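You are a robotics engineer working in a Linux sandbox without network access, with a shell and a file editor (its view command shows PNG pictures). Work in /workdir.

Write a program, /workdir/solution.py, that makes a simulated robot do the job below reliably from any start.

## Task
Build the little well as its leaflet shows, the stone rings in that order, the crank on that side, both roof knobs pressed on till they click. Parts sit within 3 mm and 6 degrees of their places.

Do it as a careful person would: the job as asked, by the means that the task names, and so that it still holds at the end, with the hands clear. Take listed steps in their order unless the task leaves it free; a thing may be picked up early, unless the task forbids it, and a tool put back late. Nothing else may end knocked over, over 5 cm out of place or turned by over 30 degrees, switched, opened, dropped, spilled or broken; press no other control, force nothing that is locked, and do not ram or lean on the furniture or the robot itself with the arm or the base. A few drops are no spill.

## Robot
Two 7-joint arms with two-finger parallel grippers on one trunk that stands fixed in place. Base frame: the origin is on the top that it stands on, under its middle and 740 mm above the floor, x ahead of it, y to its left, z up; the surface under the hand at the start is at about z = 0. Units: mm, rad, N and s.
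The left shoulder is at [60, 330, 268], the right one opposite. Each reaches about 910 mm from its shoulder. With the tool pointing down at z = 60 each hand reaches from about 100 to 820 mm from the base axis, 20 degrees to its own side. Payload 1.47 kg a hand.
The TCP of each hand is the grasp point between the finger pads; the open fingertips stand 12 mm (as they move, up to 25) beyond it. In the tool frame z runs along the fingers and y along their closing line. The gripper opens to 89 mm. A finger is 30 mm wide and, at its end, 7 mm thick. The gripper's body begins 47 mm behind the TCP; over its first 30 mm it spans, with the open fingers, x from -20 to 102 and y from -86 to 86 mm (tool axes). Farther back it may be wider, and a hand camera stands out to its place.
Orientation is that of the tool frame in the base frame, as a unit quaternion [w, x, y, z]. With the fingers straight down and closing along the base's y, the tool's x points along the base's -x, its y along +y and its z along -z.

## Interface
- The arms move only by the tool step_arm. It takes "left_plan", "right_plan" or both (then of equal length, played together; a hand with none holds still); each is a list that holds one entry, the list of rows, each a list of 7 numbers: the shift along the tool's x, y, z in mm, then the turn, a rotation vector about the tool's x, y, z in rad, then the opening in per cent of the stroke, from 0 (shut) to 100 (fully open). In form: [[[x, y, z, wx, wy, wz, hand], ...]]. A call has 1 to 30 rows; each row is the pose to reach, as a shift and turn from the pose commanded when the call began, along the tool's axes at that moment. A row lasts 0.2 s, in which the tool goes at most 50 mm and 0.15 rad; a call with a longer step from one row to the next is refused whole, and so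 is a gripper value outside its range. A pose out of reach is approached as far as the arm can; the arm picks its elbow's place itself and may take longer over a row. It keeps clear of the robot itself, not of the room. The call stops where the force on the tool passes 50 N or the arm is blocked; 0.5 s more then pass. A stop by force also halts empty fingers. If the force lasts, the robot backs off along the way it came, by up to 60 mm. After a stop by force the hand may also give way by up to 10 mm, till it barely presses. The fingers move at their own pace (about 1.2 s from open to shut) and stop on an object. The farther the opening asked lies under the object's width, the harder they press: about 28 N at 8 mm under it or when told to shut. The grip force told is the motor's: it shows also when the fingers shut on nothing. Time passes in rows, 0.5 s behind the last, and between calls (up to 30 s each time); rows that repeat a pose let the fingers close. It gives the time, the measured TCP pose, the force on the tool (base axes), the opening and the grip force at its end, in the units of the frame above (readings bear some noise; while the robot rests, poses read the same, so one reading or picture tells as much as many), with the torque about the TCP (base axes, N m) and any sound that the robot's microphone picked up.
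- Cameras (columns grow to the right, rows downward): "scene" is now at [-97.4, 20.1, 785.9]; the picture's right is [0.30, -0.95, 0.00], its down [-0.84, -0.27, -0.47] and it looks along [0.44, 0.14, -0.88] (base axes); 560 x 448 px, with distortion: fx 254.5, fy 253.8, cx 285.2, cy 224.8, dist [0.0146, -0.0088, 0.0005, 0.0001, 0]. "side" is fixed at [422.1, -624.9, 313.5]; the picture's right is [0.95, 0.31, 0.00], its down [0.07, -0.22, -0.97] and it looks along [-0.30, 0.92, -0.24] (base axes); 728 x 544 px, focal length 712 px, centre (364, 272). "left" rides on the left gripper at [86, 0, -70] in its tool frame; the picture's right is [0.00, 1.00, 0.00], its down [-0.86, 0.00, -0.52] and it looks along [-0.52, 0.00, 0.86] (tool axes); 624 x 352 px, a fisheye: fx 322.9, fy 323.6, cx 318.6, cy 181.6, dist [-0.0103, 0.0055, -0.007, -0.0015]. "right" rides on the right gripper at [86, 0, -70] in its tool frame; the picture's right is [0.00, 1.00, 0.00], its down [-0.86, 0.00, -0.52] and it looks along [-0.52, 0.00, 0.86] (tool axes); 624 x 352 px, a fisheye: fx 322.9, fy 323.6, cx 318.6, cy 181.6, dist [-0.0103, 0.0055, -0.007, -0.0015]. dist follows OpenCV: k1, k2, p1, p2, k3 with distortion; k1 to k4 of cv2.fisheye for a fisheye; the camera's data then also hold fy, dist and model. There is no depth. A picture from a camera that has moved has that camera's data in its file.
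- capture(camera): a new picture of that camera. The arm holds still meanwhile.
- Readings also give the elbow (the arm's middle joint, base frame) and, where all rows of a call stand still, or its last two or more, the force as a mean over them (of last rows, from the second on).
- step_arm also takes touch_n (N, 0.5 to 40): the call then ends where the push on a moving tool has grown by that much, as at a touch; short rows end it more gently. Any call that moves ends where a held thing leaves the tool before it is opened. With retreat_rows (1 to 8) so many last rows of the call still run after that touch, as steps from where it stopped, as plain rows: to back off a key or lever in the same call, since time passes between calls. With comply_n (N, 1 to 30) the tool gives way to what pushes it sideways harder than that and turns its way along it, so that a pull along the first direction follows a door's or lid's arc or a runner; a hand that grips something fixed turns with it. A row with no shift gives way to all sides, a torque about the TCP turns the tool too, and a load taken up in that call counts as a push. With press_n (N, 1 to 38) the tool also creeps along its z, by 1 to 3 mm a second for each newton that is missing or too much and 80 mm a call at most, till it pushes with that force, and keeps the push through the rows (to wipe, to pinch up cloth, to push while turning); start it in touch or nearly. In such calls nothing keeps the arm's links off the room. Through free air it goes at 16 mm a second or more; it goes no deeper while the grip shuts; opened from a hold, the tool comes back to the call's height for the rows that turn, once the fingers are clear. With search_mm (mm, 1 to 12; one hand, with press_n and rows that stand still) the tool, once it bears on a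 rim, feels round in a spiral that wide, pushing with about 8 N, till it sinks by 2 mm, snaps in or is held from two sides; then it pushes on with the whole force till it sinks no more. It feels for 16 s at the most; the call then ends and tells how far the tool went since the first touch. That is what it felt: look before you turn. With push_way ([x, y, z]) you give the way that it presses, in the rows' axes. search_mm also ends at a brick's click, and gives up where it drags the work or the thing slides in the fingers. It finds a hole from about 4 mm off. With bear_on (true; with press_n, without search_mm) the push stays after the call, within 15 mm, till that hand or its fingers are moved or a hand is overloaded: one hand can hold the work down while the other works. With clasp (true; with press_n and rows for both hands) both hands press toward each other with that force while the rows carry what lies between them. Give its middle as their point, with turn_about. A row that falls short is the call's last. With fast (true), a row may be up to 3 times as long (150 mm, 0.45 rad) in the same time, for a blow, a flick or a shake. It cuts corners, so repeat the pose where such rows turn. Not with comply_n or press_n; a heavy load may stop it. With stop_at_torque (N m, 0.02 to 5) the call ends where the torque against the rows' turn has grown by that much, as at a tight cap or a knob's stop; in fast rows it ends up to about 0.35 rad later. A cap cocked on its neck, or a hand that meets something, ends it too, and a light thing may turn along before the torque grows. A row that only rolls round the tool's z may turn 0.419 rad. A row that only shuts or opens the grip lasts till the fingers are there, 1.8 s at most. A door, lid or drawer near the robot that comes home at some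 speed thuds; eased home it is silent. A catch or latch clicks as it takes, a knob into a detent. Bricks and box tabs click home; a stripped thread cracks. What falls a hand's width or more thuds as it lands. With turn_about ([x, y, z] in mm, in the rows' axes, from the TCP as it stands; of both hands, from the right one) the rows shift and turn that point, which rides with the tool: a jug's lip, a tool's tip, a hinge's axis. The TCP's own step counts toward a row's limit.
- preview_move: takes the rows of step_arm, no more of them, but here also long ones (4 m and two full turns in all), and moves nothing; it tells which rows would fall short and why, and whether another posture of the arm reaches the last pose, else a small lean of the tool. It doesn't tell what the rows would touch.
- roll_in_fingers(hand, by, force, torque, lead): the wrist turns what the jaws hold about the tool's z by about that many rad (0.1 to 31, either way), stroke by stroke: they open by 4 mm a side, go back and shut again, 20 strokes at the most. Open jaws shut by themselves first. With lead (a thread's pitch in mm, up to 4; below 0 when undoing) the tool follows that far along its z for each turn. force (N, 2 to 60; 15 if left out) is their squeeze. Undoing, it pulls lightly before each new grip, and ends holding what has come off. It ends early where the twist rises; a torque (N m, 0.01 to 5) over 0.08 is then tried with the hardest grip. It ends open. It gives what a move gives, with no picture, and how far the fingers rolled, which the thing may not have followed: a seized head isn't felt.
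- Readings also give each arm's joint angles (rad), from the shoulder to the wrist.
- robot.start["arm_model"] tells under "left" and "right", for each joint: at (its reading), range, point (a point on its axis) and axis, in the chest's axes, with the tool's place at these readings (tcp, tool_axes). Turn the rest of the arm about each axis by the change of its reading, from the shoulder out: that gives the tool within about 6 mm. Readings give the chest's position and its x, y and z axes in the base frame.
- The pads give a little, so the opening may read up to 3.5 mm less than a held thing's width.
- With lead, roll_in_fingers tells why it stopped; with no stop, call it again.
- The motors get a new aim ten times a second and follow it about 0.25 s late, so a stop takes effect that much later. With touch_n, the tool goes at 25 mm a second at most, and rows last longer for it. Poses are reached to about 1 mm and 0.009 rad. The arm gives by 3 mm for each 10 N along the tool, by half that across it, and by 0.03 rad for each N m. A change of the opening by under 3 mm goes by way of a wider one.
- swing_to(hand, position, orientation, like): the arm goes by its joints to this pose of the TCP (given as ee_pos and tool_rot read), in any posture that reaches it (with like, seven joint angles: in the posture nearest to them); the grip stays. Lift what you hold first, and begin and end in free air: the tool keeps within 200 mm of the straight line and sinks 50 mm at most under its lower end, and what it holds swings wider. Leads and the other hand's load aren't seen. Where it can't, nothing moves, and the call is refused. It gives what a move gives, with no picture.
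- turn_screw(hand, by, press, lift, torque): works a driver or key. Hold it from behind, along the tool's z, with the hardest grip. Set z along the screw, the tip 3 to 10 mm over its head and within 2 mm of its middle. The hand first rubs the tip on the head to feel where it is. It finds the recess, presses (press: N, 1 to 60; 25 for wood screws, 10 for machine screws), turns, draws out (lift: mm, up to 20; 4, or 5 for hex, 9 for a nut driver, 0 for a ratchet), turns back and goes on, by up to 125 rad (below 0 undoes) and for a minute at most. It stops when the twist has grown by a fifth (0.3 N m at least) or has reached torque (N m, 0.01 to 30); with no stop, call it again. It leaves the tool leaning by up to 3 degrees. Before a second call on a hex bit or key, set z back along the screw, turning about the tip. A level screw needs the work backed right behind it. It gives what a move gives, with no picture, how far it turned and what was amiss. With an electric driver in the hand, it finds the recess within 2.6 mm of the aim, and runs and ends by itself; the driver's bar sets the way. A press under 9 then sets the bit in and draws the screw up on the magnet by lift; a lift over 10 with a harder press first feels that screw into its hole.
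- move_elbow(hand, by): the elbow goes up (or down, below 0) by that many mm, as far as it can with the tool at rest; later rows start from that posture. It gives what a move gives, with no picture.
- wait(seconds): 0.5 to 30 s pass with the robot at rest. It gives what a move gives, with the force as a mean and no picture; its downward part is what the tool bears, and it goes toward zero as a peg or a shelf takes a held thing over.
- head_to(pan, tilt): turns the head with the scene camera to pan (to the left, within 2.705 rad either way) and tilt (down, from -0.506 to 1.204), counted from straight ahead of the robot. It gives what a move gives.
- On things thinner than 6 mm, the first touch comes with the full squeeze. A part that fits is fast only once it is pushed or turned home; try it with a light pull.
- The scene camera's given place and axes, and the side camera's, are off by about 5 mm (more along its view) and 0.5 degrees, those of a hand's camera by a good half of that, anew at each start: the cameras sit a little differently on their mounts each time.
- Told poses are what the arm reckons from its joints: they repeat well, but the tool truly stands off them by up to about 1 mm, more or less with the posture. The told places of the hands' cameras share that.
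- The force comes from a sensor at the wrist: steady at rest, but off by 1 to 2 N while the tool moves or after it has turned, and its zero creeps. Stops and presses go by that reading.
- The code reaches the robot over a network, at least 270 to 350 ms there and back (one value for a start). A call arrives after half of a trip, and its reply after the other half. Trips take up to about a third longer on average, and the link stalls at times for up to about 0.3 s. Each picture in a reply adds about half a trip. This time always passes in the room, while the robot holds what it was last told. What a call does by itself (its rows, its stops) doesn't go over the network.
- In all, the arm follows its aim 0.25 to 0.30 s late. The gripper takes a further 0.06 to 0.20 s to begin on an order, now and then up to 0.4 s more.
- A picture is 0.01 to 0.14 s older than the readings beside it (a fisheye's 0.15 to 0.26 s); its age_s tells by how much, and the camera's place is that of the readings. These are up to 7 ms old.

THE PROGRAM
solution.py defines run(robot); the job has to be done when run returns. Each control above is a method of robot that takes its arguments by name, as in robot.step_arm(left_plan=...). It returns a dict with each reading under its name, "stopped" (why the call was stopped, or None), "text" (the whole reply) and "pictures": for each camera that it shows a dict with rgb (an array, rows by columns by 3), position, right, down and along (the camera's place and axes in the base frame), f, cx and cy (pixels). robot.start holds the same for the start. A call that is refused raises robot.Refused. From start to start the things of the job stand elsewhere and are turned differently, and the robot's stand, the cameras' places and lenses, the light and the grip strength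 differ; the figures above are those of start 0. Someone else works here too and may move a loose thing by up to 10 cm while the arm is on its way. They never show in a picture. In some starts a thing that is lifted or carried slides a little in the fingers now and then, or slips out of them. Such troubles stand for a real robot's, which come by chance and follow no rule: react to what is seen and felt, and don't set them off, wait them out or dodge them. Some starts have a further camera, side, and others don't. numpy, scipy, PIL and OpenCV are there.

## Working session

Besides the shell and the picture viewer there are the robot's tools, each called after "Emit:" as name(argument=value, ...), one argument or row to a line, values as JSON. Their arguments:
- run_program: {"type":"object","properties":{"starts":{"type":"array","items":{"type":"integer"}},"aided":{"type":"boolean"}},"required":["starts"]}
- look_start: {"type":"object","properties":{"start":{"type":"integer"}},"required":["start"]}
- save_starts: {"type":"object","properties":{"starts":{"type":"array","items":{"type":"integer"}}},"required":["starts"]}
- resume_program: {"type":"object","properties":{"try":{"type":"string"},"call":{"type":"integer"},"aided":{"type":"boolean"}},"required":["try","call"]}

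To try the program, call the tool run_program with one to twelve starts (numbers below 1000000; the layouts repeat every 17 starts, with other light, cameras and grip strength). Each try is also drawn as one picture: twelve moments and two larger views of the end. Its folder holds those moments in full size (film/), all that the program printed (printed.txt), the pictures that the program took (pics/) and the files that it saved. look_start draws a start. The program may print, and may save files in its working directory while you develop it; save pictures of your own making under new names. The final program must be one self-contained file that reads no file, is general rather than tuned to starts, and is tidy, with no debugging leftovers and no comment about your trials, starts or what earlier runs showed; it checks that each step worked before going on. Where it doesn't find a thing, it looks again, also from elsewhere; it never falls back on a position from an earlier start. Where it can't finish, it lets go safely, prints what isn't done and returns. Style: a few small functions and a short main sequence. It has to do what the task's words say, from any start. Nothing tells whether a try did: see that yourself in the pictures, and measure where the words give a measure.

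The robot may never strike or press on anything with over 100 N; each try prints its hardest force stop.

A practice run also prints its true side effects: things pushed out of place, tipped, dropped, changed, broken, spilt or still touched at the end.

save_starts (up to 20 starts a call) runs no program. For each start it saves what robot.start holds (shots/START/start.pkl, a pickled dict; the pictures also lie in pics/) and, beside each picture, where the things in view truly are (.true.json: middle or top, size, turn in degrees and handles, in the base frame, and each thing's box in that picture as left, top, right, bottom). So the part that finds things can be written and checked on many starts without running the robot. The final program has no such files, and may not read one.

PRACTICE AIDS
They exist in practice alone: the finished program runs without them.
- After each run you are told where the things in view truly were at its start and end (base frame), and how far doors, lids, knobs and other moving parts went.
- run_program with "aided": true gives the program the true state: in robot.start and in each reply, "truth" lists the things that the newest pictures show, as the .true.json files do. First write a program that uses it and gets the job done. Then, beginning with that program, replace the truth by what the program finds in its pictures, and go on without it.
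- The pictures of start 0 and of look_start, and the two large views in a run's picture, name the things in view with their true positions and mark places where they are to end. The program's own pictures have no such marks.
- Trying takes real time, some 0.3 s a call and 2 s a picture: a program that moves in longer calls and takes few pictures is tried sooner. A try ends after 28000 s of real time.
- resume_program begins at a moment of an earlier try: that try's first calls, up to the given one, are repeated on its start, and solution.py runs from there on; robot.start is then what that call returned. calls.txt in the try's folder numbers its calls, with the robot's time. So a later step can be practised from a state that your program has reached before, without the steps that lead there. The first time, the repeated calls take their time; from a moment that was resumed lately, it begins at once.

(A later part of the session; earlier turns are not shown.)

```bash
cd /workdir && ls && wc -l src/*.py && cat build.sh resume.sh lg.sh lf.sh && cat src/00_head.py src/10_geometry.py src/20_parts.py
```

```text
build.sh
dev
lf.sh
lg.sh
pics
resume.sh
runs
shots
solution.py
src
start0
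   17 src/00_head.py
  170 src/10_geometry.py
  129 src/20_parts.py
  281 src/30_sight.py
  346 src/40_arm.py
  264 src/50_room.py
   64 src/55_leaflet.py
  236 src/60_pick.py
  231 src/70_put.py
   87 src/80_job.py
 1825 total
#!/bin/bash
cd /workdir; python3 - "$@" <<'P'
import glob,sys
parts=[open(f).read().strip('\n') for f in sorted(glob.glob('src/*.py'))]+[open(f).read() for f in sys.argv[1:]]
open('solution.py','w').write('\n\n\n'.join(parts)+'\n')
P
python3 -c "import solution"
#!/bin/bash
# ./resume.sh RUN STEP [CALL] : builds solution.py to go on from that step; prints the call number. With CALL: the step's part is lost at that call
cd /workdir; python3 - "$@" <<'P'
import glob,sys,base64,pickle
f=glob.glob('runs/%s*/state%s.pkl'%tuple(sys.argv[1:3]))[0]; s=pickle.load(open(f,'rb'))
if len(sys.argv)>3: s['calls']=int(sys.argv[3]); s['lost']=int(sys.argv[4]) if len(sys.argv)>4 else 0
open('dev/state.py','w').write('STATE = pickle.loads(base64.b64decode(%r))\n'%base64.b64encode(pickle.dumps(s)))
c=s['calls']; print(f,'call',c, [l for l in open(f.rsplit('/',1)[0]+'/calls.txt') if l.startswith('%d '%c)])
P
./build.sh dev/log.py dev/state.py
#!/bin/bash
grep -v "STOP step_arm stopped in row .* (left hand): the force on the tool changed" /workdir/runs/$1*/log.txt | cut -c1-${2:-220}
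#!/bin/bash
# ./lf.sh RUN FROMPATTERN : short log
./lg.sh $1 ${3:-150} | sed -n "/$2/,\$p" | grep -v "truth \(grey\|cream\|red\|gas\)\|^offer\|^base\|^  roof\|^  post\|^refused\|^find .* 0.00 None\|STOP step_arm stopped in row .* held"
"""Builds the little well that its leaflet shows.

The hand camera is calibrated on the well's base, the leaflet is read, and each part is found by
fitting its shape to the edges in the pictures. A part is looked at again before it is gripped, in
the fingers and in its place. Lengths are in mm, angles in degrees (joints in rad), poses are 4 x 4.
"""
import itertools
import re
from collections import namedtuple
from contextlib import contextmanager

import cv2
import numpy as np
from numpy.linalg import inv, norm
from scipy.optimize import least_squares
from scipy.sparse.csgraph import dijkstra
from scipy.spatial.transform import Rotation
# ---------------------------------------------------------------- poses and solids

def shift(x=0.0, y=0.0, z=0.0):
    pose = np.eye(4)
    pose[:3, 3] = x, y, z
    return pose


def turn(x=0.0, y=0.0, z=0.0):
    """The pose turned by a rotation vector in degrees."""
    pose = np.eye(4)
    pose[:3, :3] = cv2.Rodrigues(np.radians([x, y, z], dtype=float))[0]
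    return pose


def twist(six):
    return shift(*six[:3]) @ turn(*six[3:])


def untwist(pose):
    return np.r_[pose[:3, 3], Rotation.from_matrix(pose[:3, :3]).as_rotvec(degrees=True)]


def spins(period):
    return np.array([turn(z=yaw) for yaw in range(0, 360, period or 15)])


def moved(pose, points):
    return np.asarray(points, float) @ pose[:3, :3].T + pose[:3, 3]


def spot(pose):
    return pose[..., :3, 3]


def heading(pose):
    return np.degrees(np.arctan2(pose[1, 0], pose[0, 0]))


def tilt(pose):
    return np.degrees(np.arccos(np.clip(pose[..., 2, 2], -1, 1)))


def is_upright(pose):
    return tilt(pose) < 45


def unit(vectors):
    return vectors / (norm(vectors, axis=-1, keepdims=True) + 1e-9)


def grid(*axes):
    return np.stack(np.meshgrid(*axes, indexing="ij"), -1)


def dots(x, y, z):
    return grid(x, y, z).reshape(-1, 3).astype(float)


Solid = namedtuple("Solid", "kind pose half")  # a flat one is only an outline, as of a hole


def box(x, y, z, pose=np.eye(4)):
    """A block given by its ranges along x, y and z."""
    ends = np.array([x, y, z], float)
    return Solid("box", pose @ shift(*ends.mean(1)), np.ptp(ends, axis=1) / 2)


def rod(radius, z, pose=np.eye(4)):
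    return Solid("rod", pose @ shift(z=np.mean(z)), np.array([radius, radius, np.ptp(z) / 2]))


def ball(radius, middle):
    return Solid("ball", shift(*middle), np.full(3, float(radius)))


def square(half, z, pose=np.eye(4)):
    return box((-half, half), (-half, half), z, pose)


def placed(pose, solids):
    return [solid._replace(pose=pose @ solid.pose) for solid in solids]


def local(solid, points):
    return (points - solid.pose[:3, 3]) @ solid.pose[:3, :3]


def distance(solids, points):
    """How far each point is from the nearest solid; below zero inside."""
    nearest = np.full(points.shape[:-1], 1e4)
    for solid in solids:
        p = np.abs(local(solid, points))
        if solid.kind == "ball":
            over = norm(p, axis=-1, keepdims=True) - solid.half[0]
        elif solid.kind == "rod":
            over = np.stack([norm(p[..., :2], axis=-1), p[..., 2]], -1) - solid.half[1:]
        else:
            over = p - solid.half
        nearest = np.minimum(nearest, norm(np.maximum(over, 0), axis=-1) + np.minimum(over.max(-1), 0))
    return nearest


def hidden(solids, points, eye, swell=-0.25):
    """Which points the solids hide from the eye."""
    result = np.zeros(len(points), bool)
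    for solid in solids:
        if solid.half[2] == 0:
            continue
        p, half = local(solid, points), solid.half + swell
        d = local(solid, eye) - p + 1e-9
        ends = np.stack([(-half - p) / d, (half - p) / d])
        first, last = np.maximum(ends.min(0).max(1), 0), np.minimum(ends.max(0).min(1), 1)
        if solid.kind != "box":
            n = 2 if solid.kind == "rod" else 3
            a, b = (d[:, :n] ** 2).sum(1), (p * d)[:, :n].sum(1)
            root = np.sqrt(np.maximum(b * b - a * ((p[:, :n] ** 2).sum(1) - half[0] ** 2), 0))
            first, last = np.maximum(first, (-b - root) / a), np.minimum(last, (-b + root) / a)
        result |= first < last
    return result


def curves(solid, eye, step):
    """The edges and contours of a solid as seen from the eye: runs of points in its own frame."""
    def line(a, b):
        return np.linspace(a, b, int(norm(np.subtract(a, b)) / step) + 3)

    def circle(middle, u, v):
        t = np.linspace(0, 2 * np.pi, int(2 * np.pi * norm(u) / step) + 9)[:, None]
        return middle + np.cos(t) * u + np.sin(t) * v

    r, _, h = solid.half
    if solid.kind == "ball":
        u = unit(np.cross(eye, [0.6, 0.8, 0.001]))
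        return [circle(0, r * u, r * unit(np.cross(eye, u)))]
    levels = {h, -h}
    if solid.kind == "box":
        corners = list(itertools.product((r, -r), (solid.half[1], -solid.half[1]), levels))
        return [line(a, b) for a, b in itertools.combinations(corners, 2) if np.not_equal(a, b).sum() == 1]
    runs = [circle([0, 0, z], np.array([r, 0, 0]), np.array([0, r, 0])) for z in levels]
    if h and norm(eye[:2]) > r:
        for t in np.arctan2(eye[1], eye[0]) + np.array([1, -1]) * np.arccos(r / norm(eye[:2])):
            runs.append(line([r * np.cos(t), r * np.sin(t), -h], [r * np.cos(t), r * np.sin(t), h]))
    return runs


def outline(solids, eye, step):
    """Points along all edges and contours, with the way each runs."""
    runs = [moved(solid.pose, run) for solid in solids for run in curves(solid, local(solid, eye), step)]
    return (np.concatenate([(run[1:] + run[:-1]) / 2 for run in runs]),
            unit(np.concatenate([run[1:] - run[:-1] for run in runs])))


def skin(solids, step):
    """Points spread over the solids' edges and round their sides."""
    return np.vstack([outline(solids, eye, step)[0] for eye in 1e4 * np.eye(3)[1:]])


def dropped(shape, pose, solids):
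    """The pose in which a shape comes to rest straight below, on the table or on low solids."""
    points, middle = skin(placed(pose, shape), 6), spot(pose @ shape[0].pose)
    levels = np.arange(72)[:, None]
    ground = (levels * (distance(solids, points * (1, 1, 0) + levels[..., None] * (0, 0, 1)) < 1.2)).max(0)
    if not ground.any() and points[:, 2].min() > -1:
        return pose
    slopes = dots(*2 * [np.linspace(-0.7, 0.7, 71)], [0])
    rises = (ground - points[:, 2] - slopes @ (points - middle).T).max(1)
    best = np.argmin(rises + norm(slopes, axis=1))
    about_y, about_x, _ = np.degrees(np.arcsin(slopes[best]))
    return shift(*middle + (0, 0, rises[best])) @ turn(about_x, -about_y) @ shift(*-middle) @ pose
# ---------------------------------------------------------------- the kit and the robot as solids

# A paint is a tint and its spread; a tint is log brightness, red over green and green over blue against the table.
PAINTS = {"wood": ((-0.5, 0.19, 0.1), (0.5, 0.07, 0.12)), "pine": ((-0.38, 0.18, 0.19), (0.5, 0.07, 0.12)),
          "brass": ((-0.46, 0.2, 0.44), (0.5, 0.07, 0.17)), "tin": ((-0.88, 0, -0.13), (0.45, 0.065, 0.085)),
          "green": ((-0.58, -0.07, 0.03), (0.3, 0.04, 0.06)), "slate": ((-0.85, 0.01, -0.13), (0.3, 0.05, 0.07)),
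          "grey": ((-0.35, 0, -0.03), (0.35, 0.04, 0.04)), "cream": ((-0.28, 0.04, 0.05), (0.35, 0.04, 0.04)),
          "red": ((-0.47, 0.23, -0.02), (0.5, 0.07, 0.07)), "print": ((-0.66, -0.02, -0.05), (0.3, 0.06, 0.08)),
          "lit tin": ((-0.2, -0.04, -0.065), (0.35, 0.025, 0.035))}

# The probes are points that show the paint; after a turn by the period about z the part looks the same.
# If it can fall over, it then lies in one of these poses. If it is tipped up, a roll about x brings it down again.
Kind = namedtuple("Kind", "shape paint probes period pinch lying rolls", defaults=[None, (), ()])
# The fingers close on this width, along y turned by one of the yaws and of the rolls, at one of the points
# (the first is the one to build with); their tips reach so deep past that point.
Pinch = namedtuple("Pinch", "width points depth yaws rolls", defaults=[(0,), (0,)])
ANY_YAW = range(0, 180, 15)


def ring(paint, radius):
    return Kind([rod(radius, (0.8, 12)), rod(19.3, (12, 12))], paint, spot(spins(30) @ shift(22.7, 0, 12)), 0,
                Pinch(2 * radius, [(0, 0, 6)], 4, ANY_YAW))


def windlass(roll):
    shape = [rod(7.9, (-44, 44), ALONG_X), rod(2.9, (-59, 68.4), ALONG_X), rod(8.6, (-12.8, 12.8), ALONG_X),
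             box((65, 67.6), (0, 20.2), (-2, 2)), rod(2.6, (67.6, 82.3), shift(y=18) @ ALONG_X)]
    return Kind(placed(shift(z=8) @ turn(x=roll), shape), "wood", dots((-40, -30, -20, 20, 30, 40), [0], [8]), 360,
                Pinch(16, dots((0, 28, -28), [0], [8]), 6, rolls=(0, 15, -15, 30, -30)))


def on_edge(kind, thickness, roll):
    """A flat part as it stands on its narrow side."""
    height = 2 * kind.shape[0].half[1]
    pose = shift(0, thickness / 2, height / 2) @ turn(x=90)
    probes = moved(pose, kind.probes) * (1, 0, 1)
    pinch = Pinch(thickness, np.multiply(kind.pinch.points, (1, 0, 0)) + (0, 0, height - 3), 3)
    return Kind(placed(pose, kind.shape) + placed(turn(z=180) @ pose, kind.shape[1:]), kind.paint,
                probes[probes[:, 2] > height - 16], 180, pinch, rolls=(roll, -roll))


def on_back(roof):
    """The roof as it lies on its ridge and one eave, with the other side standing up."""
    pose = shift(z=31) @ turn(x=-134.7)
    pinch = Pinch(2, dots((0, 25, -25), [29], [53]), 4, rolls=(-9,))
    return Kind(placed(pose, roof.shape), roof.paint, moved(pose, roof.probes), 360, pinch, rolls=(73,))


ALONG_X = turn(y=90)
SHAFT, SEAT = shift(0, 8.2, 14), shift(-44.9, -32.2, 14)
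SOCKETS = [shift(-52, 20, 14), shift(52, 20, 14)]
NESTS = [shift(-30, 0, 5), shift(30, 0, 5)]
SHEET = shift(z=6) @ turn(x=60)
KINDS = {
    "base": Kind([box((-77.9, 77.9), (-55.7, 55.7), (0, 12.5)), rod(18.3, (0, 46), SHAFT), rod(15.2, (46, 46), SHAFT),
                  rod(14.3, (0, 5.6), SEAT), rod(11.3, (5.6, 5.6), SEAT),
                  *(square(10.3, (0, 18.1), socket) for socket in SOCKETS),
                  *(square(6.4, (18.1, 18.1), socket) for socket in SOCKETS)],
                 "green", dots((-70, -20, 25, 70), (-48, -10, 48), [12]), 360),
    "leaflet": Kind([box((-210, 210), (0, 300), (-2, 0), SHEET), box((78.5, 169.5), (11, 77.5), (0, 0), SHEET),
                     *(box((-201, 201), (7.5, top), (0, 0), SHEET) for top in (94.5, 182, 269.5)),
                     *(box(u, (95, 269), (0, 0), SHEET) for u in ((-101, 0), (0, 101)))],
                    "print", moved(SHEET, dots((85, 110, 135, 160), (18, 40), [0])), 360),
    "block": Kind([box((-50, 50), (-18, 18), (0, 5)), *(square(17, (0, 18), nest) for nest in NESTS)],
                  "pine", dots((-42, -18, 18, 42), (-12, 12), [23]), 180),
    "grey ring": ring("grey", 26.7),
    "cream ring": ring("cream", 26.7),
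    "red ring": ring("red", 28.7),
    "pail": Kind([rod(9.9, (0.5, 22.2)), rod(8.35, (22.2, 22.2)),
                  *(rod(0.65, (-3.5, 3.5), shift(z=22.5) @ turn(y=angle) @ shift(z=9.25) @ ALONG_X) for angle in (-66, -22, 22, 66))],
                 "tin", spot(spins(45) @ shift(4.2, 1.7, 22)), 180, Pinch(20, [(0, 0, 16)], 6, (0, 45, -45))),
    "post": Kind([square(5.9, (0, 111.7)), rod(2.95, (111.7, 156.5)), box((-4, 4), (-18.4, -6), (74.5, 78.5)),
                  *(box((-4, 4), y, (78.5, 87.2)) for y in ((-18.4, -15.4), (-7.9, -6)))],
                 "wood", dots([0], [0], range(30, 110, 10)), 360,
                 Pinch(12, dots([0], [0], (102, 58, 30)), 10, (0, 90)), [shift(z=6) @ ALONG_X @ turn(z=-90)]),
    "windlass": windlass(-17),
    "beam": Kind([box((-64, 64), (-8, 8), (0, 10)), *(rod(4.15, (10, 10), shift(x)) for x in (-52, 52))],
                 "wood", dots((-60, -40, -20, 0, 20, 40, 60), [0], [10]), 180, Pinch(16, dots((0, 28, -28, 54, -54), [0], [5]), 3)),
    "roof": Kind([box((-70, 70), (-7, 7), (9, 37)), *(rod(4.15, (37, 37), shift(x)) for x in (-52, 52)),
                  *(box((-70, 70), (0, 42), (-2, 0), turn(z=way) @ shift(0, 7, 27) @ turn(x=-35.5)) for way in (0, 180))],
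                 "slate", dots((-60, -20, 20, 60), (-28, 28), [12]), 180, Pinch(14, dots((0, 25, -25), [0], [33]), 4.5)),
    "knob": Kind([rod(7.2, (7.8, 11.1)), rod(6.7, (0.5, 7.8)), ball(6.8, (0, 0, 11.1)), rod(3.6, (0.5, 0.5))],
                 "brass", dots((-2, 2), (-2, 2), [9]), 0, Pinch(15, [(0, 0, 10.4)], 7.4, ANY_YAW),
                 [shift(z=6.7) @ turn(y=86), shift(z=11.4) @ turn(y=116)]),
}
TUMBLED = {"windlass": [windlass(roll) for roll in (197, 50, 90, 130, 270)],
           "beam": [on_edge(KINDS["beam"], 10, 42)], "roof": [on_back(KINDS["roof"])],
           "pail": [KINDS["pail"]._replace(paint="lit tin", probes=dots((-3, 3), (-4, 4), (6, 16)), pinch=Pinch(20, [(0, 0, 16)], 6, ANY_YAW),
                                           lying=[shift(z=9.6) @ ALONG_X @ turn(z=roll) for roll in (90, 30, 150)])],
           **{name: [on_edge(kind, 12, 25)] for name, kind in KINDS.items() if "ring" in name}}
BRACKET_PROBES = np.vstack([dots((-2.5, 0, 2.5), (-10, -13.5), [77]), dots((-2.5, 2.5), [-17], (78, 82, 85.5))])
TABLE = [box((-500, 1500), (-1500, 1500), (-50, 0))]

# The arm stretched upward, from its foot with y outward: link, the ends of a capsule and its radius.
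LINKS = [(1, (0, 0, 170), (0, 10, 267), 50), (2, (0, -70, 267), (0, -70, 365), 52),
         (2, (0, 0, 365), (0, 0, 440), 48), (3, (0, 0, 440), (40, -10, 560), 52),
         (4, (52, 75, 560), (-15, 75, 660), 48), (4, (-25, 0, 660), (-25, 0, 740), 45),
         (5, (-25, 0, 800), (-25, -55, 903), 40), (6, (-25, 10, 903), (-101, 0, 903), 44),
         (6, (-101, 0, 940), (-101, 0, 1010), 43)]
HEAD_POLE = [rod(47, (0, 80)), box((-95, 70), (-27, 27), (80, 104)),
             rod(20, (0, 800), pose=shift(-2, 0, 104) @ turn(y=-14.3))]
# The robot refuses to bring these spheres, which ride on the tool, nearer to the arm's column.
GUARD = np.array([(-5, 49, -6, 41), (-5, -49, -6, 41), (0, 75, -54, 32), (0, -75, -54, 32), (-41, 0, -87, 38), (110, 0, -113, 41)])
DOWN = turn(y=180)
FULLY_OPEN = 88.8


def fingertip(opening):
    """How far the fingertips stand beyond the TCP."""
    return np.sqrt(55 ** 2 - (opening / 2 - 8.9) ** 2) - 30


def fingers(opening):
    tip, gap = fingertip(opening), opening / 2
    return [solid for side in (np.eye(4), turn(z=180)) for solid in placed(side, [
        box((-15, 15), (gap, gap + 7), (tip - 9, tip)), box((-15, 15), (gap, gap + 13), (-70, tip - 8)),
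        box((-15, 15), (gap, gap + 45), (-80, tip - 45))])]


def hand_spheres(opening):
    """The gripper with its camera as rows of x, y, z and radius in the tool frame."""
    tip, gap = fingertip(opening), opening / 2
    finger = [(x, gap + 3.5, tip - 3.5, 3.5) for x in (-11, -4, 4, 11)]
    finger += [(x, gap + y, tip, 0) for x in (-15, 15) for y in (0, 7)]
    finger += [(x, gap + 6.5, tip - back, 6.5) for x in (-9, 0, 9) for back in (14, 24, 34, 44)]
    finger += [(x, gap + 20, tip - 55, 10) for x in (-6, 6)]
    finger += [(x, 42 + 0.41 * opening, -45 - 0.29 * opening, 11) for x in (-5, 5)]
    finger += [(0, 30, -74, 26), (0, 28, -105, 32), (0, 8, -74, 26), (-47, 8, -92, 18), (88, 4, -80, 21)]
    return np.vstack([finger, np.multiply(finger, (1, -1, 1, 1)), [(60, 0, -104, 10), (0, 0, -135, 43)]])
```

```bash
cd /workdir && cat src/30_sight.py src/40_arm.py
```

```text
# ---------------------------------------------------------------- pictures and fitting shapes to them

def camera_pose(picture):
    return np.vstack([np.column_stack([picture[key] for key in ("right", "down", "along", "position")]), (0, 0, 0, 1)])


class View:
    """A picture from an arm's fisheye camera, with the tool's pose and what the arm itself hides."""

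    def __init__(self, picture, arm):
        self.told = camera_pose(picture)
        self.focus = np.array([picture["f"], picture["fy"]])
        self.middle = np.array([picture["cx"], picture["cy"]])
        self.bend = np.r_[1, picture["dist"]][::-1]
        self.arm, self.tool = arm, arm.pose
        self.screens = placed(arm.pose, fingers(arm.opening)) + arm.solids(range(1, 4))
        self.rgb = cv2.GaussianBlur(picture["rgb"].astype(np.float32), (0, 0), 0.7)
        level = cv2.GaussianBlur(self.rgb, (0, 0), 4) + 0.15 * np.median(self.rgb)
        self.slopes = [cv2.Sobel(self.rgb, -1, dx, 1 - dx, scale=1 / 8) / level for dx in (1, 0)]
        self.noise = float(np.median(norm(self.slopes[0], axis=-1)))
        tint = np.log(self.rgb + 1) @ np.float32([[1 / 3, 1, 0], [1 / 3, -1, 1], [1 / 3, 0, -1]])
        self.tint = tint - np.median(tint[tint[..., 0] > np.percentile(tint[..., 0], 30)], 0)

    @property
    def camera(self):
        return self.told @ self.arm.mount_error

    def project(self, points, camera=None):
        """The pixels of points; those outside the lens's field get one far outside the picture."""
        p = moved(inv(self.camera if camera is None else camera), points)
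        off = norm(p[..., :2], axis=-1) + 1e-9
        angle = np.arctan2(off, p[..., 2])
        r = np.where(angle < 1.03, angle * np.polyval(self.bend, angle ** 2), 9)
        return p[..., :2] * (r / off)[..., None] * self.focus + self.middle

    def frames(self, pixels, rim=3):
        return ((pixels > rim) & (pixels < np.array(self.rgb.shape[1::-1]) - 1 - rim)).all(-1)

    def sees(self, points, screens=()):
        flat = points.reshape(-1, 3)
        clear = ~hidden([*self.screens, *screens], flat, spot(self.camera), 1.0)
        return (self.frames(self.project(flat)) & clear).reshape(points.shape[:-1])

    def tints(self, points):
        return sample(self.tint, self.project(points)[None])[0]


def sample(image, pixels):
    pixels = pixels.astype(np.float32)
    return cv2.remap(image, pixels[..., 0], pixels[..., 1], cv2.INTER_LINEAR, borderMode=cv2.BORDER_REPLICATE)


class Edges:
    """The visible edges of solids in one view, and the picture's edges across each of them."""
    STEP = 0.5

    def __init__(self, solids, view, screens):
        self.view, eye = view, spot(view.camera)
        points, ways = outline(solids, eye, max(1.0, norm(eye - spot(solids[0].pose)) / 120))
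        seen = view.sees(points, screens) & ~hidden(solids, points, eye) & (points[:, 2] > 1.5)
        self.share = seen.sum() / max(1, (~hidden(solids, points, eye) & (points[:, 2] > 1.5)).sum())
        self.points, self.pixels = points[seen], view.project(points[seen])
        self.along = unit(view.project(self.points + 0.2 * ways[seen]) - self.pixels)
        self.across = self.along @ [[0, 1], [-1, 0]]

    def offsets(self, motion=np.eye(4), camera=None):
        """How many pixels each edge moves across itself with this motion of the solids."""
        return ((self.view.project(moved(motion, self.points), camera) - self.pixels) * self.across).sum(1)

    def peaks(self, span):
        """Offsets across the edges, and the strength (0 to 1) of each picture edge that runs alike."""
        steps = np.arange(-np.ceil(span) - 1, np.ceil(span) + 1.1, self.STEP)
        line = self.pixels[:, None] + steps[:, None] * self.across[:, None]
        slope = np.stack([sum(sample(part, line + k * self.along[:, None]) for k in (-1.2, 0, 1.2)) / 3
                          for part in self.view.slopes], -1)
        across = norm((slope * self.across[:, None, None]).sum(-1), axis=-1)
        along = norm((slope * self.along[:, None, None]).sum(-1), axis=-1)
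        before, at, after = across[:, :-2], across[:, 1:-1], across[:, 2:]
        clean = np.maximum(at - along[:, 1:-1] - self.view.noise, 0)
        strength = (at > before) & (at >= after)
        exact = steps[1:-1] + self.STEP / 2 * (before - after) / np.minimum(before - 2 * at + after, -1e-9)
        return exact, strength * clean / (clean + self.view.noise + 0.012)

    def nearest(self, span):
        """The offset of the picture edge that belongs to each edge, and how sure that is."""
        offsets, strength = self.peaks(span)
        merit = strength * np.exp(-(offsets / span) ** 2)
        best = np.arange(len(merit)), merit.argmax(1)
        return np.clip(offsets[best], -2 * span, 2 * span), merit[best]


Fit = namedtuple("Fit", "pose score seen kind", defaults=[None])
NOTHING = Fit(None, 0.0, 0.0)


def fit(shape, pose, views, reach, screens=(), axes=None, search=True):
    """Moves a shape onto the pictures' edges, by up to reach: three shifts and turns along the axes."""
    reach = np.array(reach, float)
    free = np.flatnonzero(reach)
    pivot = shift(*spot(pose)) if axes is None else axes
    total = np.zeros(6)

    def motion(six):
        return pivot @ twist(six) @ inv(pivot)

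    def look():
        every = [Edges(placed(motion(total) @ pose, shape), view, screens) for view in views]
        every = [edges for edges in every if len(edges.points) > 5]
        back = inv(motion(total))
        return every, [np.stack([edges.offsets(motion(total + 0.1 * np.eye(6)[k]) @ back) * 10 for k in free], 1)
                       for edges in every]

    dice = np.random.default_rng(0)
    for share in (1, 0.3) if search else ():
        every, rates = look()
        if not every:
            return Fit(pose, 0.0, 0.0)
        trials = dice.uniform(-1, 1, (2000, len(free))) * reach[free] * share
        merit = 0
        for edges, rate in zip(every, rates):
            offsets = trials @ rate.T
            strength = edges.peaks(min(np.abs(offsets).max(), 40))[1]
            blur = max(0.7, 0.2 * offsets.std()) / Edges.STEP
            strength = cv2.GaussianBlur(strength, (2 * int(3 * blur) + 1, 1), blur) * 2.5 * blur
            columns = np.rint(offsets / Edges.STEP + strength.shape[1] // 2).astype(int)
            merit += np.minimum(strength, 1)[np.arange(len(rate)), columns.clip(0, strength.shape[1] - 1)].sum(1)
        total[free] += trials[np.argmax(merit)]
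    for span in (2.5, 1.8, 1.2, 1.2):
        every, rates = look()
        if not every:
            return Fit(pose, 0.0, 0.0)
        offsets, merit = np.hstack([edges.nearest(span) for edges in every])
        rate, prior = np.vstack(rates), 6 / reach[free] ** 2
        total[free] += np.linalg.solve((rate.T * merit) @ rate + np.diag(prior),
                                       rate.T @ (merit * offsets) - prior * total[free])
    return Fit(motion(total) @ pose, float(merit.mean()), float(sum(edges.share for edges in every)))


def calibrate(arm, shape, pose, views):
    """Works out how the arm's camera truly sits from views of a shape on the table; gives the shape's pose."""
    spread = np.array([5, 5, 5, 0.3, 0.3, 0.3, 50, 50, 0.2, 0.4, 0.4, 10])
    for reach in (12, 2):
        seen = [fit(shape, pose, [view], (reach, reach, reach, 1, 1, 3)).pose for view in views]
        every = [Edges(placed(at, shape), view, ()) for at, view in zip(seen, views)]
        level = shift(*spot(pose)[:2]) @ turn(z=heading(pose))

        def misses(x):
            return np.hstack([edges.offsets(level @ twist(x[6:]) @ inv(at), edges.view.told @ twist(x[:6]))
                              * 12 / np.sqrt(len(edges.points)) for at, edges in zip(seen, every)] + [x / spread])

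        found = least_squares(misses, np.zeros(12)).x
        arm.mount_error, pose = twist(found[:6]), level @ twist(found[6:])
    return pose


def likeness(paint, tints):
    middle, spread = PAINTS[paint]
    return np.exp(-(((tints - middle) / spread) ** 2).sum(-1) / 2)


def paint_match(kind, pose, views, screens):
    """How well the pictures show the kind's paint where the part would be, from 0 to 1."""
    probes = moved(pose, kind.probes)
    tints = np.vstack([view.tints(probes)[view.sees(probes, screens)] for view in views])
    return likeness(kind.paint, tints).sum() / (len(tints) + 0.5)


class Plan:
    """A piece of the table seen from above, put together from views for any height."""
    CELL = 2

    def __init__(self, views, middle, half, screens):
        self.views, self.screens, self.layers = views, screens, {}
        self.cells = grid(*(np.arange(m - h, m + h, self.CELL) for m, h in zip(middle, half)), [0])[:, :, 0]

    def layer(self, height):
        """For each view what it sees and its tints; and the edges of all, as vectors of twice their angle."""
        if height not in self.layers:
            points, seen, tints, edges = self.cells + (0, 0, height), [], [], 0
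            for view in self.views:
                coarse = np.float32(view.sees(points[::3, ::3], self.screens))
                seen.append(cv2.resize(cv2.erode(coarse, None), points.shape[1::-1]))
                pixels = view.project(points)
                tints.append(sample(view.tint, pixels))
                across, down = (sample(slope, pixels) for slope in view.slopes)
                u, v = (np.gradient(pixels, axis=axis).astype(np.float32) for axis in (0, 1))
                slope = across * (u[..., :1] + 1j * v[..., :1]) + down * (u[..., 1:] + 1j * v[..., 1:])
                strength = np.maximum(np.sqrt((across ** 2 + down ** 2).sum(-1)) - view.noise, 0)
                way = (slope ** 2).sum(-1)
                edges += seen[-1] * way / (abs(way) + 1e-9) * strength / (strength + view.noise + 0.012)
            shares = np.array(seen) / (sum(seen) + 0.3)
            edges = np.stack([edges.real, edges.imag], -1) / (sum(seen) + 0.3)[..., None]
            self.layers[height] = shares, np.array(tints), cv2.GaussianBlur(edges, (0, 0), 0.7).view(np.complex64)[..., 0]
        return self.layers[height]

    def read(self, maps, points, spots):
        """The values of maps (one for each point) at the points, when these are set down at each spot."""
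        cells = spots[:, None] + np.rint(points[:, :2] / self.CELL).astype(int)
        cells = cells.clip(0, np.array(self.cells.shape[:2]) - 1)
        return np.stack([one[cells[:, k, 0], cells[:, k, 1]] for k, one in enumerate(maps)], 1)

    def guesses(self, kind, rest, yaws, count=6):
        """Poses in which a part that rests like this may lie, the likeliest first."""
        solids, probes, above = placed(rest, kind.shape), moved(rest, kind.probes), np.array([0, 0, 1e4])
        points, ways = outline(solids, above, 1)
        keep = np.flatnonzero(~hidden(solids, points, above) & (abs(ways[:, 2]) < 0.9) & (points[:, 2] < 70))
        keep = keep[::len(keep) // 80 + 1]
        points, ways = points[keep], unit(ways[keep, :2]) @ (1, 1j)
        edges = [self.layer(5 * round(z / 5))[2] for z in points[:, 2]]
        shares, tints, _ = self.layer(5 * round(probes[:, 2].mean() / 5))
        paint = (shares * likeness(kind.paint, tints)).sum(0)
        painted, found = np.argwhere(paint > 0.25), []
        for yaw in yaws:
            turned = moved(turn(z=yaw), probes)
            spots = painted - np.rint(turned[len(turned) // 2, :2] / self.CELL).astype(int)
            match = self.read([paint] * len(probes), turned, spots).mean(1)
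            spots, match = spots[match > 0.25], match[match > 0.25]
            wanted = -(ways * np.exp(1j * np.radians(yaw))) ** 2
            merit = (self.read(edges, moved(turn(z=yaw), points), spots) * wanted.conj()).real.mean(1) * np.sqrt(match)
            found += [(merit[k], *(self.cells[0, 0, :2] + spots[k] * self.CELL), yaw) for k in np.argsort(-merit)[:400]]
        poses = []
        for _, x, y, yaw in sorted(found, reverse=True):
            pose = shift(x, y) @ turn(z=yaw) @ rest
            if all(np.abs(moved(pose, kind.probes) - moved(other, kind.probes)).max() > 12 for other in poses):
                poses.append(pose)
                if len(poses) == count:
                    break
        return poses


def settle(kind, pose, views, screens, reach=4, sway=0):
    """Fits a part to the views; the score also counts its paint, and is nil where little of it is seen.

    A part that doesn't simply rest on the table may also rise, sink and tilt by the sway."""
    probes = moved(pose, kind.probes)
    middle = probes.mean(0)
    sway *= not any(np.allclose(pose[2], rest[2], atol=0.02) for rest in (np.eye(4), *kind.lying))
    spin = np.clip(100 / (1 + norm((probes - middle)[:, :2], axis=1).max()), 4, 20) * bool(kind.period or tilt(pose) > 3)
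    found = fit(kind.shape, pose, views, (reach, reach, sway, 2 * sway, 2 * sway, spin), screens, shift(*middle))
    paint = paint_match(kind, found.pose, views, screens)
    return found._replace(score=found.score * np.sqrt(paint) * min(1, found.seen / 0.6), kind=kind)


def bracket_signs(pose, view, screens):
    """How much speaks for a post's bracket in this pose; below zero where it should show and doesn't."""
    shape = placed(pose, KINDS["post"].shape)
    edges, probes = Edges(shape[2:], view, [*shape[:2], *screens]), moved(pose, BRACKET_PROBES)
    paint = (likeness("brass", view.tints(probes)) - 0.2) * view.sees(probes, [*shape[:2], *screens])
    return paint.mean() + ((edges.nearest(1.5)[1].mean() - 0.25) * edges.share if len(edges.points) > 5 else 0)


def bail_signs(pose, view, screens):
    """The same for a pail's bail: a thin line, which can't be told where the rim is behind it."""
    arc = np.array([spot(shift(z=22.5) @ turn(y=angle) @ shift(z=9.25)) for angle in range(-72, 73, 4)])
    eye, pixels = spot(inv(pose) @ view.camera), view.project(moved(pose, arc))
    across = unit(np.gradient(pixels, axis=0)) @ [[0, 1], [-1, 0]] * view.focus / norm(eye)
    light = sample(view.tint[..., 0], pixels + np.add.outer((0, 1.4, -1.4), (-0.4, 0, 0.4)).reshape(9, 1, 1) * across)
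    over = light[:3] - light[3:].reshape(2, 3, -1)
    line = np.maximum(over.min(0), -over.max(0)).max(0).clip(0)
    behind = arc + (eye - arc) * (22.2 - arc[:, 2:]) / (eye[2] - arc[:, 2:])
    counts = np.clip(abs(norm(behind[:, :2], axis=1) - 9.1) - 1, 0, 1) * view.sees(moved(pose, arc), screens)
    return ((line / (line + 0.1) - 0.3) * counts).mean()


def faced(name, pose, views, screens):
    """Turns a post or a standing pail about its axis to where the views show its bracket or bail."""
    if name == "post":
        signs, yaws = bracket_signs, (0, 90, 180, 270)
    elif name == "pail" and is_upright(pose):
        signs, yaws = bail_signs, range(-90, 90, 2)
    else:
        return pose
    return max((pose @ turn(z=yaw) for yaw in yaws), key=lambda turned: sum(signs(turned, view, screens) for view in views))


def table_edge(view, beyond):
    """The strength and y of the longest step from light to dark that runs along x, beyond a given y."""
< truncated lines 278-366 >
...norm(outward, axis=-1, keepdims=True), 0) / 70
        poses[..., :3, 3] += rise * (slope * unit(outward) + (0, 0, 1))
        return poses

    def leftmost(self):
        """The greatest y that the arm takes up."""
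        return max((self.body(self.joints)[:, 1] + self.spheres[:, 4]).max(),
                   (moved(self.pose, self.hand[:, :3])[:, 1] + self.hand[:, 3]).max())

    def links(self, joints):
        """How each link has moved at these joint angles (of any number of postures)."""
        turns = Rotation.from_rotvec((joints[..., None] * self.axes).reshape(-1, 3)).as_matrix()
        steps = np.tile(np.eye(4), (*joints.shape, 1, 1))
        steps[..., :3, :3] = turns.reshape(*joints.shape, 3, 3)
        steps[..., :3, 3] = self.pivots - (steps[..., :3, :3] @ self.pivots[..., None])[..., 0]
        links = [np.broadcast_to(np.eye(4), (*joints.shape[:-1], 4, 4))]
        for k in range(7):
            links.append(links[-1] @ steps[..., k, :, :])
        return np.stack(links, -3)

    def tools(self, joints):
        return self.links(joints)[..., 7, :, :] @ self.flange

    def rates(self, joints):
        """The tool's pose in each posture, and how it shifts (in units of 300 mm) and turns with each joint."""
        links = self.links(joints)
        tools = links[:, 7] @ self.flange
        axes = (links[:, :7, :3, :3] @ self.axes[..., None])[..., 0]
        pivots = (links[:, :7, :3, :3] @ self.pivots[..., None])[..., 0] + links[:, :7, :3, 3]
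        return tools, np.concatenate([np.cross(axes, tools[:, None, :3, 3] - pivots) / 300, axes], -1)

    def agility(self, joints):
        """Is near zero where joints line up; there a short move would swing the elbow far about."""
        rates = self.rates(joints)[1]
        return np.sqrt(abs(np.linalg.eigvalsh(rates.swapaxes(1, 2) @ rates)[:, 0]))

    def converge(self, joints, poses, rounds=14):
        """The nearest postures that reach the poses, and by how much they miss."""
        for _ in range(rounds):
            tools, rates = self.rates(joints)
            turns = Rotation.from_matrix(poses[:, :3, :3] @ tools[:, :3, :3].swapaxes(1, 2)).as_rotvec()
            miss = np.concatenate([(poses - tools)[:, :3, 3] / 300, turns], -1)
            step = (rates @ np.linalg.solve(rates.swapaxes(1, 2) @ rates + 1e-3 * np.eye(6), miss[..., None]))[..., 0]
            joints = joints + step / np.maximum(1, 2 * np.abs(step).max(1, keepdims=True))
        return joints, 300 * norm(miss, axis=1)

    def body(self, joints):
        """The middles of the links' spheres."""
        links = self.links(joints)[..., self.spheres[:, 0].astype(int), :, :]
        return (links[..., :3, :3] @ self.spheres[:, 1:4, None])[..., 0] + links[..., :3, 3]

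    def solids(self, links):
        """The column and these links, as they stand."""
        return self.column + [ball(radius, middle) for middle, (link, *_, radius) in zip(self.body(self.joints), self.spheres)
                              if link in links]

    def wrist_room(self, joints, solids):
        wrist = self.spheres[:, 0] > 4
        return (distance(solids, self.body(joints)[:, wrist]) - self.spheres[wrist, 4]).min(1)

    def link_room(self, joints):
        """How far the arm keeps from the room and, with the hand, from itself."""
        link, radius, body = self.spheres[:, 0], self.spheres[:, 4], self.body(joints)
        room = (distance(self.room.fixed(), body[:, link > 1]) - radius[link > 1]).min(1)
        wrist = self.wrist_room(joints, self.room.tall())
        hand = hand_spheres(self.grip)
        hand, tools = hand[hand[:, 3] > 10], self.tools(joints)
        guard = self.hand_room(tools, GUARD, [rod(52, (0, 300), shift(*self.foot))])
        outer = np.concatenate([body[:, link > 4], hand[:, :3] @ tools[:, :3, :3].swapaxes(1, 2) + tools[:, None, :3, 3]], 1)
        sizes = np.r_[radius[link > 4], hand[:, 3]]
        apart = norm(outer[:, :, None] - body[:, None, link < 4], axis=-1) - sizes[:, None] - radius[link < 4]
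        return np.min([room, wrist, guard, apart.min((1, 2)), (distance(self.column, outer) - sizes).min(1)], 0)

    @staticmethod
    def hand_room(tools, spheres, solids):
        """How far spheres that ride on the tool keep from the solids at each of its poses."""
        points = spheres[:, :3] @ tools[:, :3, :3].swapaxes(1, 2) + tools[:, None, :3, 3]
        return (distance(solids, points) - spheres[:, 3]).min(1)

    def spare(self, joints):
        return np.minimum(joints - self.limits[:, 0], self.limits[:, 1] - joints)

    def postures(self, poses):
        """A good posture for each pose, and its cost: infinite where there is none."""
        poses, swivels = np.array(poses), np.array([-2, -1.4, -0.9, -0.5, -0.2, 0, 0.2, 0.5, 0.9, 1.4, 2])
        wrists = poses[:, :3, 3] - 200 * poses[:, :3, 2] - self.foot
        reach = np.clip(norm(wrists[:, :2], axis=1) / 700, 0.3, 0.9)[:, None]
        seeds = np.zeros((len(poses), len(swivels), 7))
        seeds[..., 0], seeds[..., 2] = np.arctan2(wrists[:, 1], wrists[:, 0])[:, None] - swivels, swivels
        seeds[..., 1], seeds[..., 3], seeds[..., 5] = 2.2 * reach - 1.4, 3.6 - 2.4 * reach, 1.2
        seeds[..., ::2] *= self.axes[::2, 2]
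        seeds, goals = seeds.reshape(-1, 7), np.repeat(poses, len(swivels), 0)
        twisted = self.tools(seeds)[:, :3, :3].swapaxes(1, 2) @ goals[:, :3, :3]
        seeds[:, 6] = self.axes[6, 2] * np.arctan2(twisted[:, 1, 0] - twisted[:, 0, 1], twisted[:, 0, 0] + twisted[:, 1, 1])
        joints, miss = self.converge(seeds, goals)
        joints[:, ::2] = wrap(joints[:, ::2])
        spare, room, agility = self.spare(joints), self.link_room(joints), self.agility(joints)
        cost = (np.abs(joints - self.joints) @ [2, 2, 2, 2, 1, 1, 0.6] + 2 * joints[:, 4] ** 2 + joints[:, 2] ** 2
                + 150 * (np.maximum(0.35 - spare, 0) ** 2).sum(1) + (np.maximum(55 - room, 0) / 9) ** 2
                + 1000 * np.maximum(0.25 - agility, 0) ** 2)
        cost[(miss > 1) | (spare.min(1) < 0.04) | (room < 12) | (agility < 0.1) | (joints[:, 3] < 0.55)] = np.inf
        best = np.arange(len(poses)) * len(swivels) + cost.reshape(len(poses), -1).argmin(1)
        return joints[best], cost[best]

    def follow(self, joints, poses, margin=10):
        """Whether the arm can go from each of the postures along its column of poses."""
        can = True
        for row in np.reshape(poses, (-1, len(joints), 4, 4)):
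            joints, miss = self.converge(joints, row, 4)
            can &= (miss < 2) & (self.spare(joints).min(1) > 0.01) & (self.link_room(joints) > margin) & (self.agility(joints) > 0.08)
        return can

    def swing_is_clear(self, a, b):
        """Whether the joints can go straight from a to b; an end that is tight itself allows as much."""
        joints = np.linspace(a, b, int(np.abs(b - a).max() / 0.03) + 3)
        tools, solids = self.tools(joints), self.room.solids()
        rooms = {24: self.link_room(joints), 14: self.hand_room(tools, self.hand, solids + self.column)}
        ramp = np.minimum(np.arange(len(joints)), 12)
        return all((room >= np.minimum(np.minimum(room[0] + ramp, room[-1] + ramp[::-1]) - 1.5, margin)).all()
                   for margin, room in rooms.items())

    def route(self, goal):
        """Postures that lead to the goal posture without touching anything, or None."""
        start, ends = self.joints, self.tools(np.array([self.joints, goal]))
        if self.swing_is_clear(start, goal):
            return [goal]
        between = self.tools((start + goal) / 2)
        rises = (25, 60, 110, 170, 240)
        offers = [shift(dx, dy, dz) @ pose for dz in rises for pose in (*ends, between)
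                  for dx, dy in ((0, 0), (60, -50), (-40, -70))]
        offers += [shift(*(self.foot + (300, dy, dz))) @ turn(z=yaw) @ DOWN
                   for dy in (-150, 0) for dz in (260, 380) for yaw in (90, 180, 270)]
        joints, cost = self.postures(offers)
        joints = joints[np.isfinite(cost)]
        solids = self.room.solids() + self.column
        joints = joints[self.hand_room(self.tools(joints), self.hand, solids) > 12]
        nodes = [start, *joints, goal]
        places = self.tools(np.array(nodes))[:, :3, 3]
        lengths = norm(np.array(nodes)[:, None] - nodes, axis=-1) + norm(places[:, None] - places, axis=-1) / 150 + 0.5
        clear, last = set(), len(nodes) - 1
        for _ in range(400):
            onward, chain = dijkstra(lengths, indices=last, return_predecessors=True)[1], [0]
            if onward[0] < 0:
                break
            while chain[-1] != last:
                chain.append(onward[chain[-1]])
            legs = list(zip(chain, chain[1:]))
            for a, b in legs[-1:] + legs[:-1]:
                if (a, b) not in clear and not self.swing_is_clear(nodes[a], nodes[b]):
                    lengths[a, b] = lengths[b, a] = np.inf
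                    break
                clear.add((a, b))
            else:
                return [nodes[k] for k in chain[1:]]
        return None

    def call(self, control, aim, **arguments):
        """Runs a control that leads to the aim, and returns why it was stopped, if it was."""
        try:
            self.reply = getattr(self.robot, control)(**arguments)
        except self.robot.Refused as refusal:
            raise Refusal(f"the robot refused a move: {refusal}") from None
        miss = untwist(inv(aim) @ self.pose)
        self.aim = aim if norm(miss[:3]) < 1.5 and norm(miss[3:]) < 1 and not self.reply["stopped"] else self.pose
        for sound in re.findall(r"snap|click|pop", " ".join(re.findall(r"heard:.*", self.reply["text"]))):
            self.clicked = sound != "pop"
        if self.part and self.opening < self.part.kind.pinch.width - 6:
            name = self.part.name
            self.carry(None, None)
            raise Trouble(f"the {name} slipped out of the fingers")
        return self.reply["stopped"]

    def swing(self, start, goal):
        """Goes by the joints. Close to its own column the arm refuses that, so such stretches are gone in rows.

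        With the wrist over the shoulder the arm keeps to the asked posture only in short swings."""
        pose, middle, span = self.tools(goal), (start + goal) / 2, np.abs(goal - start)
        if span[:6].max() > 0.2 and norm((moved(self.links(goal)[5], self.pivots[5]) - self.foot)[:2]) < 130:
            self.swing(start, middle)
            return self.swing(middle, goal)
        quaternion = np.roll(Rotation.from_matrix(pose[:3, :3]).as_quat(), 1)
        try:
            stop = self.call("swing_to", pose, hand=self.name, position=spot(pose).tolist(),
                             orientation=quaternion.tolist(), like=goal.tolist())
        except Refusal as refusal:
            log('refused', str(refusal), goal, spot(pose), self.link_room(np.array([start, goal])))
            if span.max() > 0.25:
                self.swing(start, middle)
                return self.swing(middle, goal)
            stop = self.step(self.tools(np.linspace(start, goal, 9)[1:]))
            log('rows', self.joints - goal)
        if np.abs(self.joints - goal).max() > 0.15 + 0.2 * (abs(goal[1]) < 0.15): log('DEVIATION', goal, 'change', goal - start, 'dev', self.joints - goal)
        if stop or np.abs(self.joints - goal).max() > 0.8:
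            raise Trouble(f"a swing went astray: {stop}")

    def travel(self, poses, costs=0, then=None):
        """Swings to the best of the poses that can be reached and returns its index, or None if there is none.

        then gives for each pose one that the tool must be able to go on to in a straight line."""
        poses = np.array(poses)
        costs, ends = costs + np.zeros(len(poses)), poses if then is None else then
        clear = np.flatnonzero(self.hand_room(poses, self.hand, self.room.solids() + self.column) > 3)
        offers = []
        for these in ([poses] if then is None else [poses, then]) if len(clear) else ():
            joints, cost = self.postures(these[clear])
            offers += zip(cost + costs[clear] + 3 * (these is then), clear, self.converge(joints, poses[clear])[0])
        offers = sorted((offer for offer in offers if offer[0] < np.inf), key=lambda offer: offer[0])
        usable = ((k, joints) for _, k, joints in offers if self.follow(joints[None], [poses[k], *straight(poses[k], ends[k], 20)]))
        for k, joints in itertools.islice(usable, 4):
            route = self.route(joints)
            if route:
                for start, goal in zip([self.joints, *route], route):
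                    self.swing(start, goal)
                return k
        return None

    def step(self, poses, **options):
        sixes = [untwist(inv(self.aim) @ pose) for pose in poses]
        rows = [[*six[:3].tolist(), *np.radians(six[3:]).tolist(), 100 * min(self.grip / FULLY_OPEN, 1)] for six in sixes]
        stop = self.call("step_arm", poses[-1], **{f"{self.name}_plan": [rows]}, **options)
        if not stop and "press_n" not in options and norm(spot(self.pose) - spot(poses[-1])) > 5:
            raise Trouble("a move fell short")
        return stop

    def move(self, pose, stride=25):
        """Goes straight to a near pose."""
        stop = self.step(straight(self.aim, pose, stride))
        if stop:
            raise Trouble(f"a move was stopped: {stop}")

    def feel(self, pose, stride, force):
        """Goes straight to a near pose unless it meets this force; tells whether it did."""
        return bool(self.step(straight(self.aim, pose, stride), touch_n=force))

    def can_move(self, pose):
        """Whether the straight way to a near pose is clear."""
        poses = straight(self.aim, pose, 15)
        return (self.hand_room(np.array(poses), self.hand, self.room.solids() + self.column).min() > 5
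                and self.follow(self.joints[None], poses, 22)[0])

        self.grip = opening
        return self.step([self.aim])

    def look(self):
        return View(self.robot.capture(camera=self.name)["pictures"][self.name], self)

    def view_poses(self, target, ways, distances):
        """Tool poses whose camera looks at the target along one of the ways, in any roll."""
        poses = []
        for way, far, roll in itertools.product(ways, distances, range(0, 360, 30)):
            camera = shift(*(target - far * way))
            camera[:3, :3] = Rotation.align_vectors([way], [[0, 0, 1]])[0].as_matrix()
            poses.append(camera @ turn(z=roll) @ inv(self.mount))
        return np.array(poses)


def straight(a, b, stride):
    """Up to 30 poses from a (left out) to b, about a stride and at most 7 degrees apart."""
    six = untwist(inv(a) @ b)
    count = min(int(max(norm(six[:3]) / stride, norm(six[3:]) / 7)) + 1, 30)
    return [a @ twist(six * k / count) for k in range(1, count + 1)]
```

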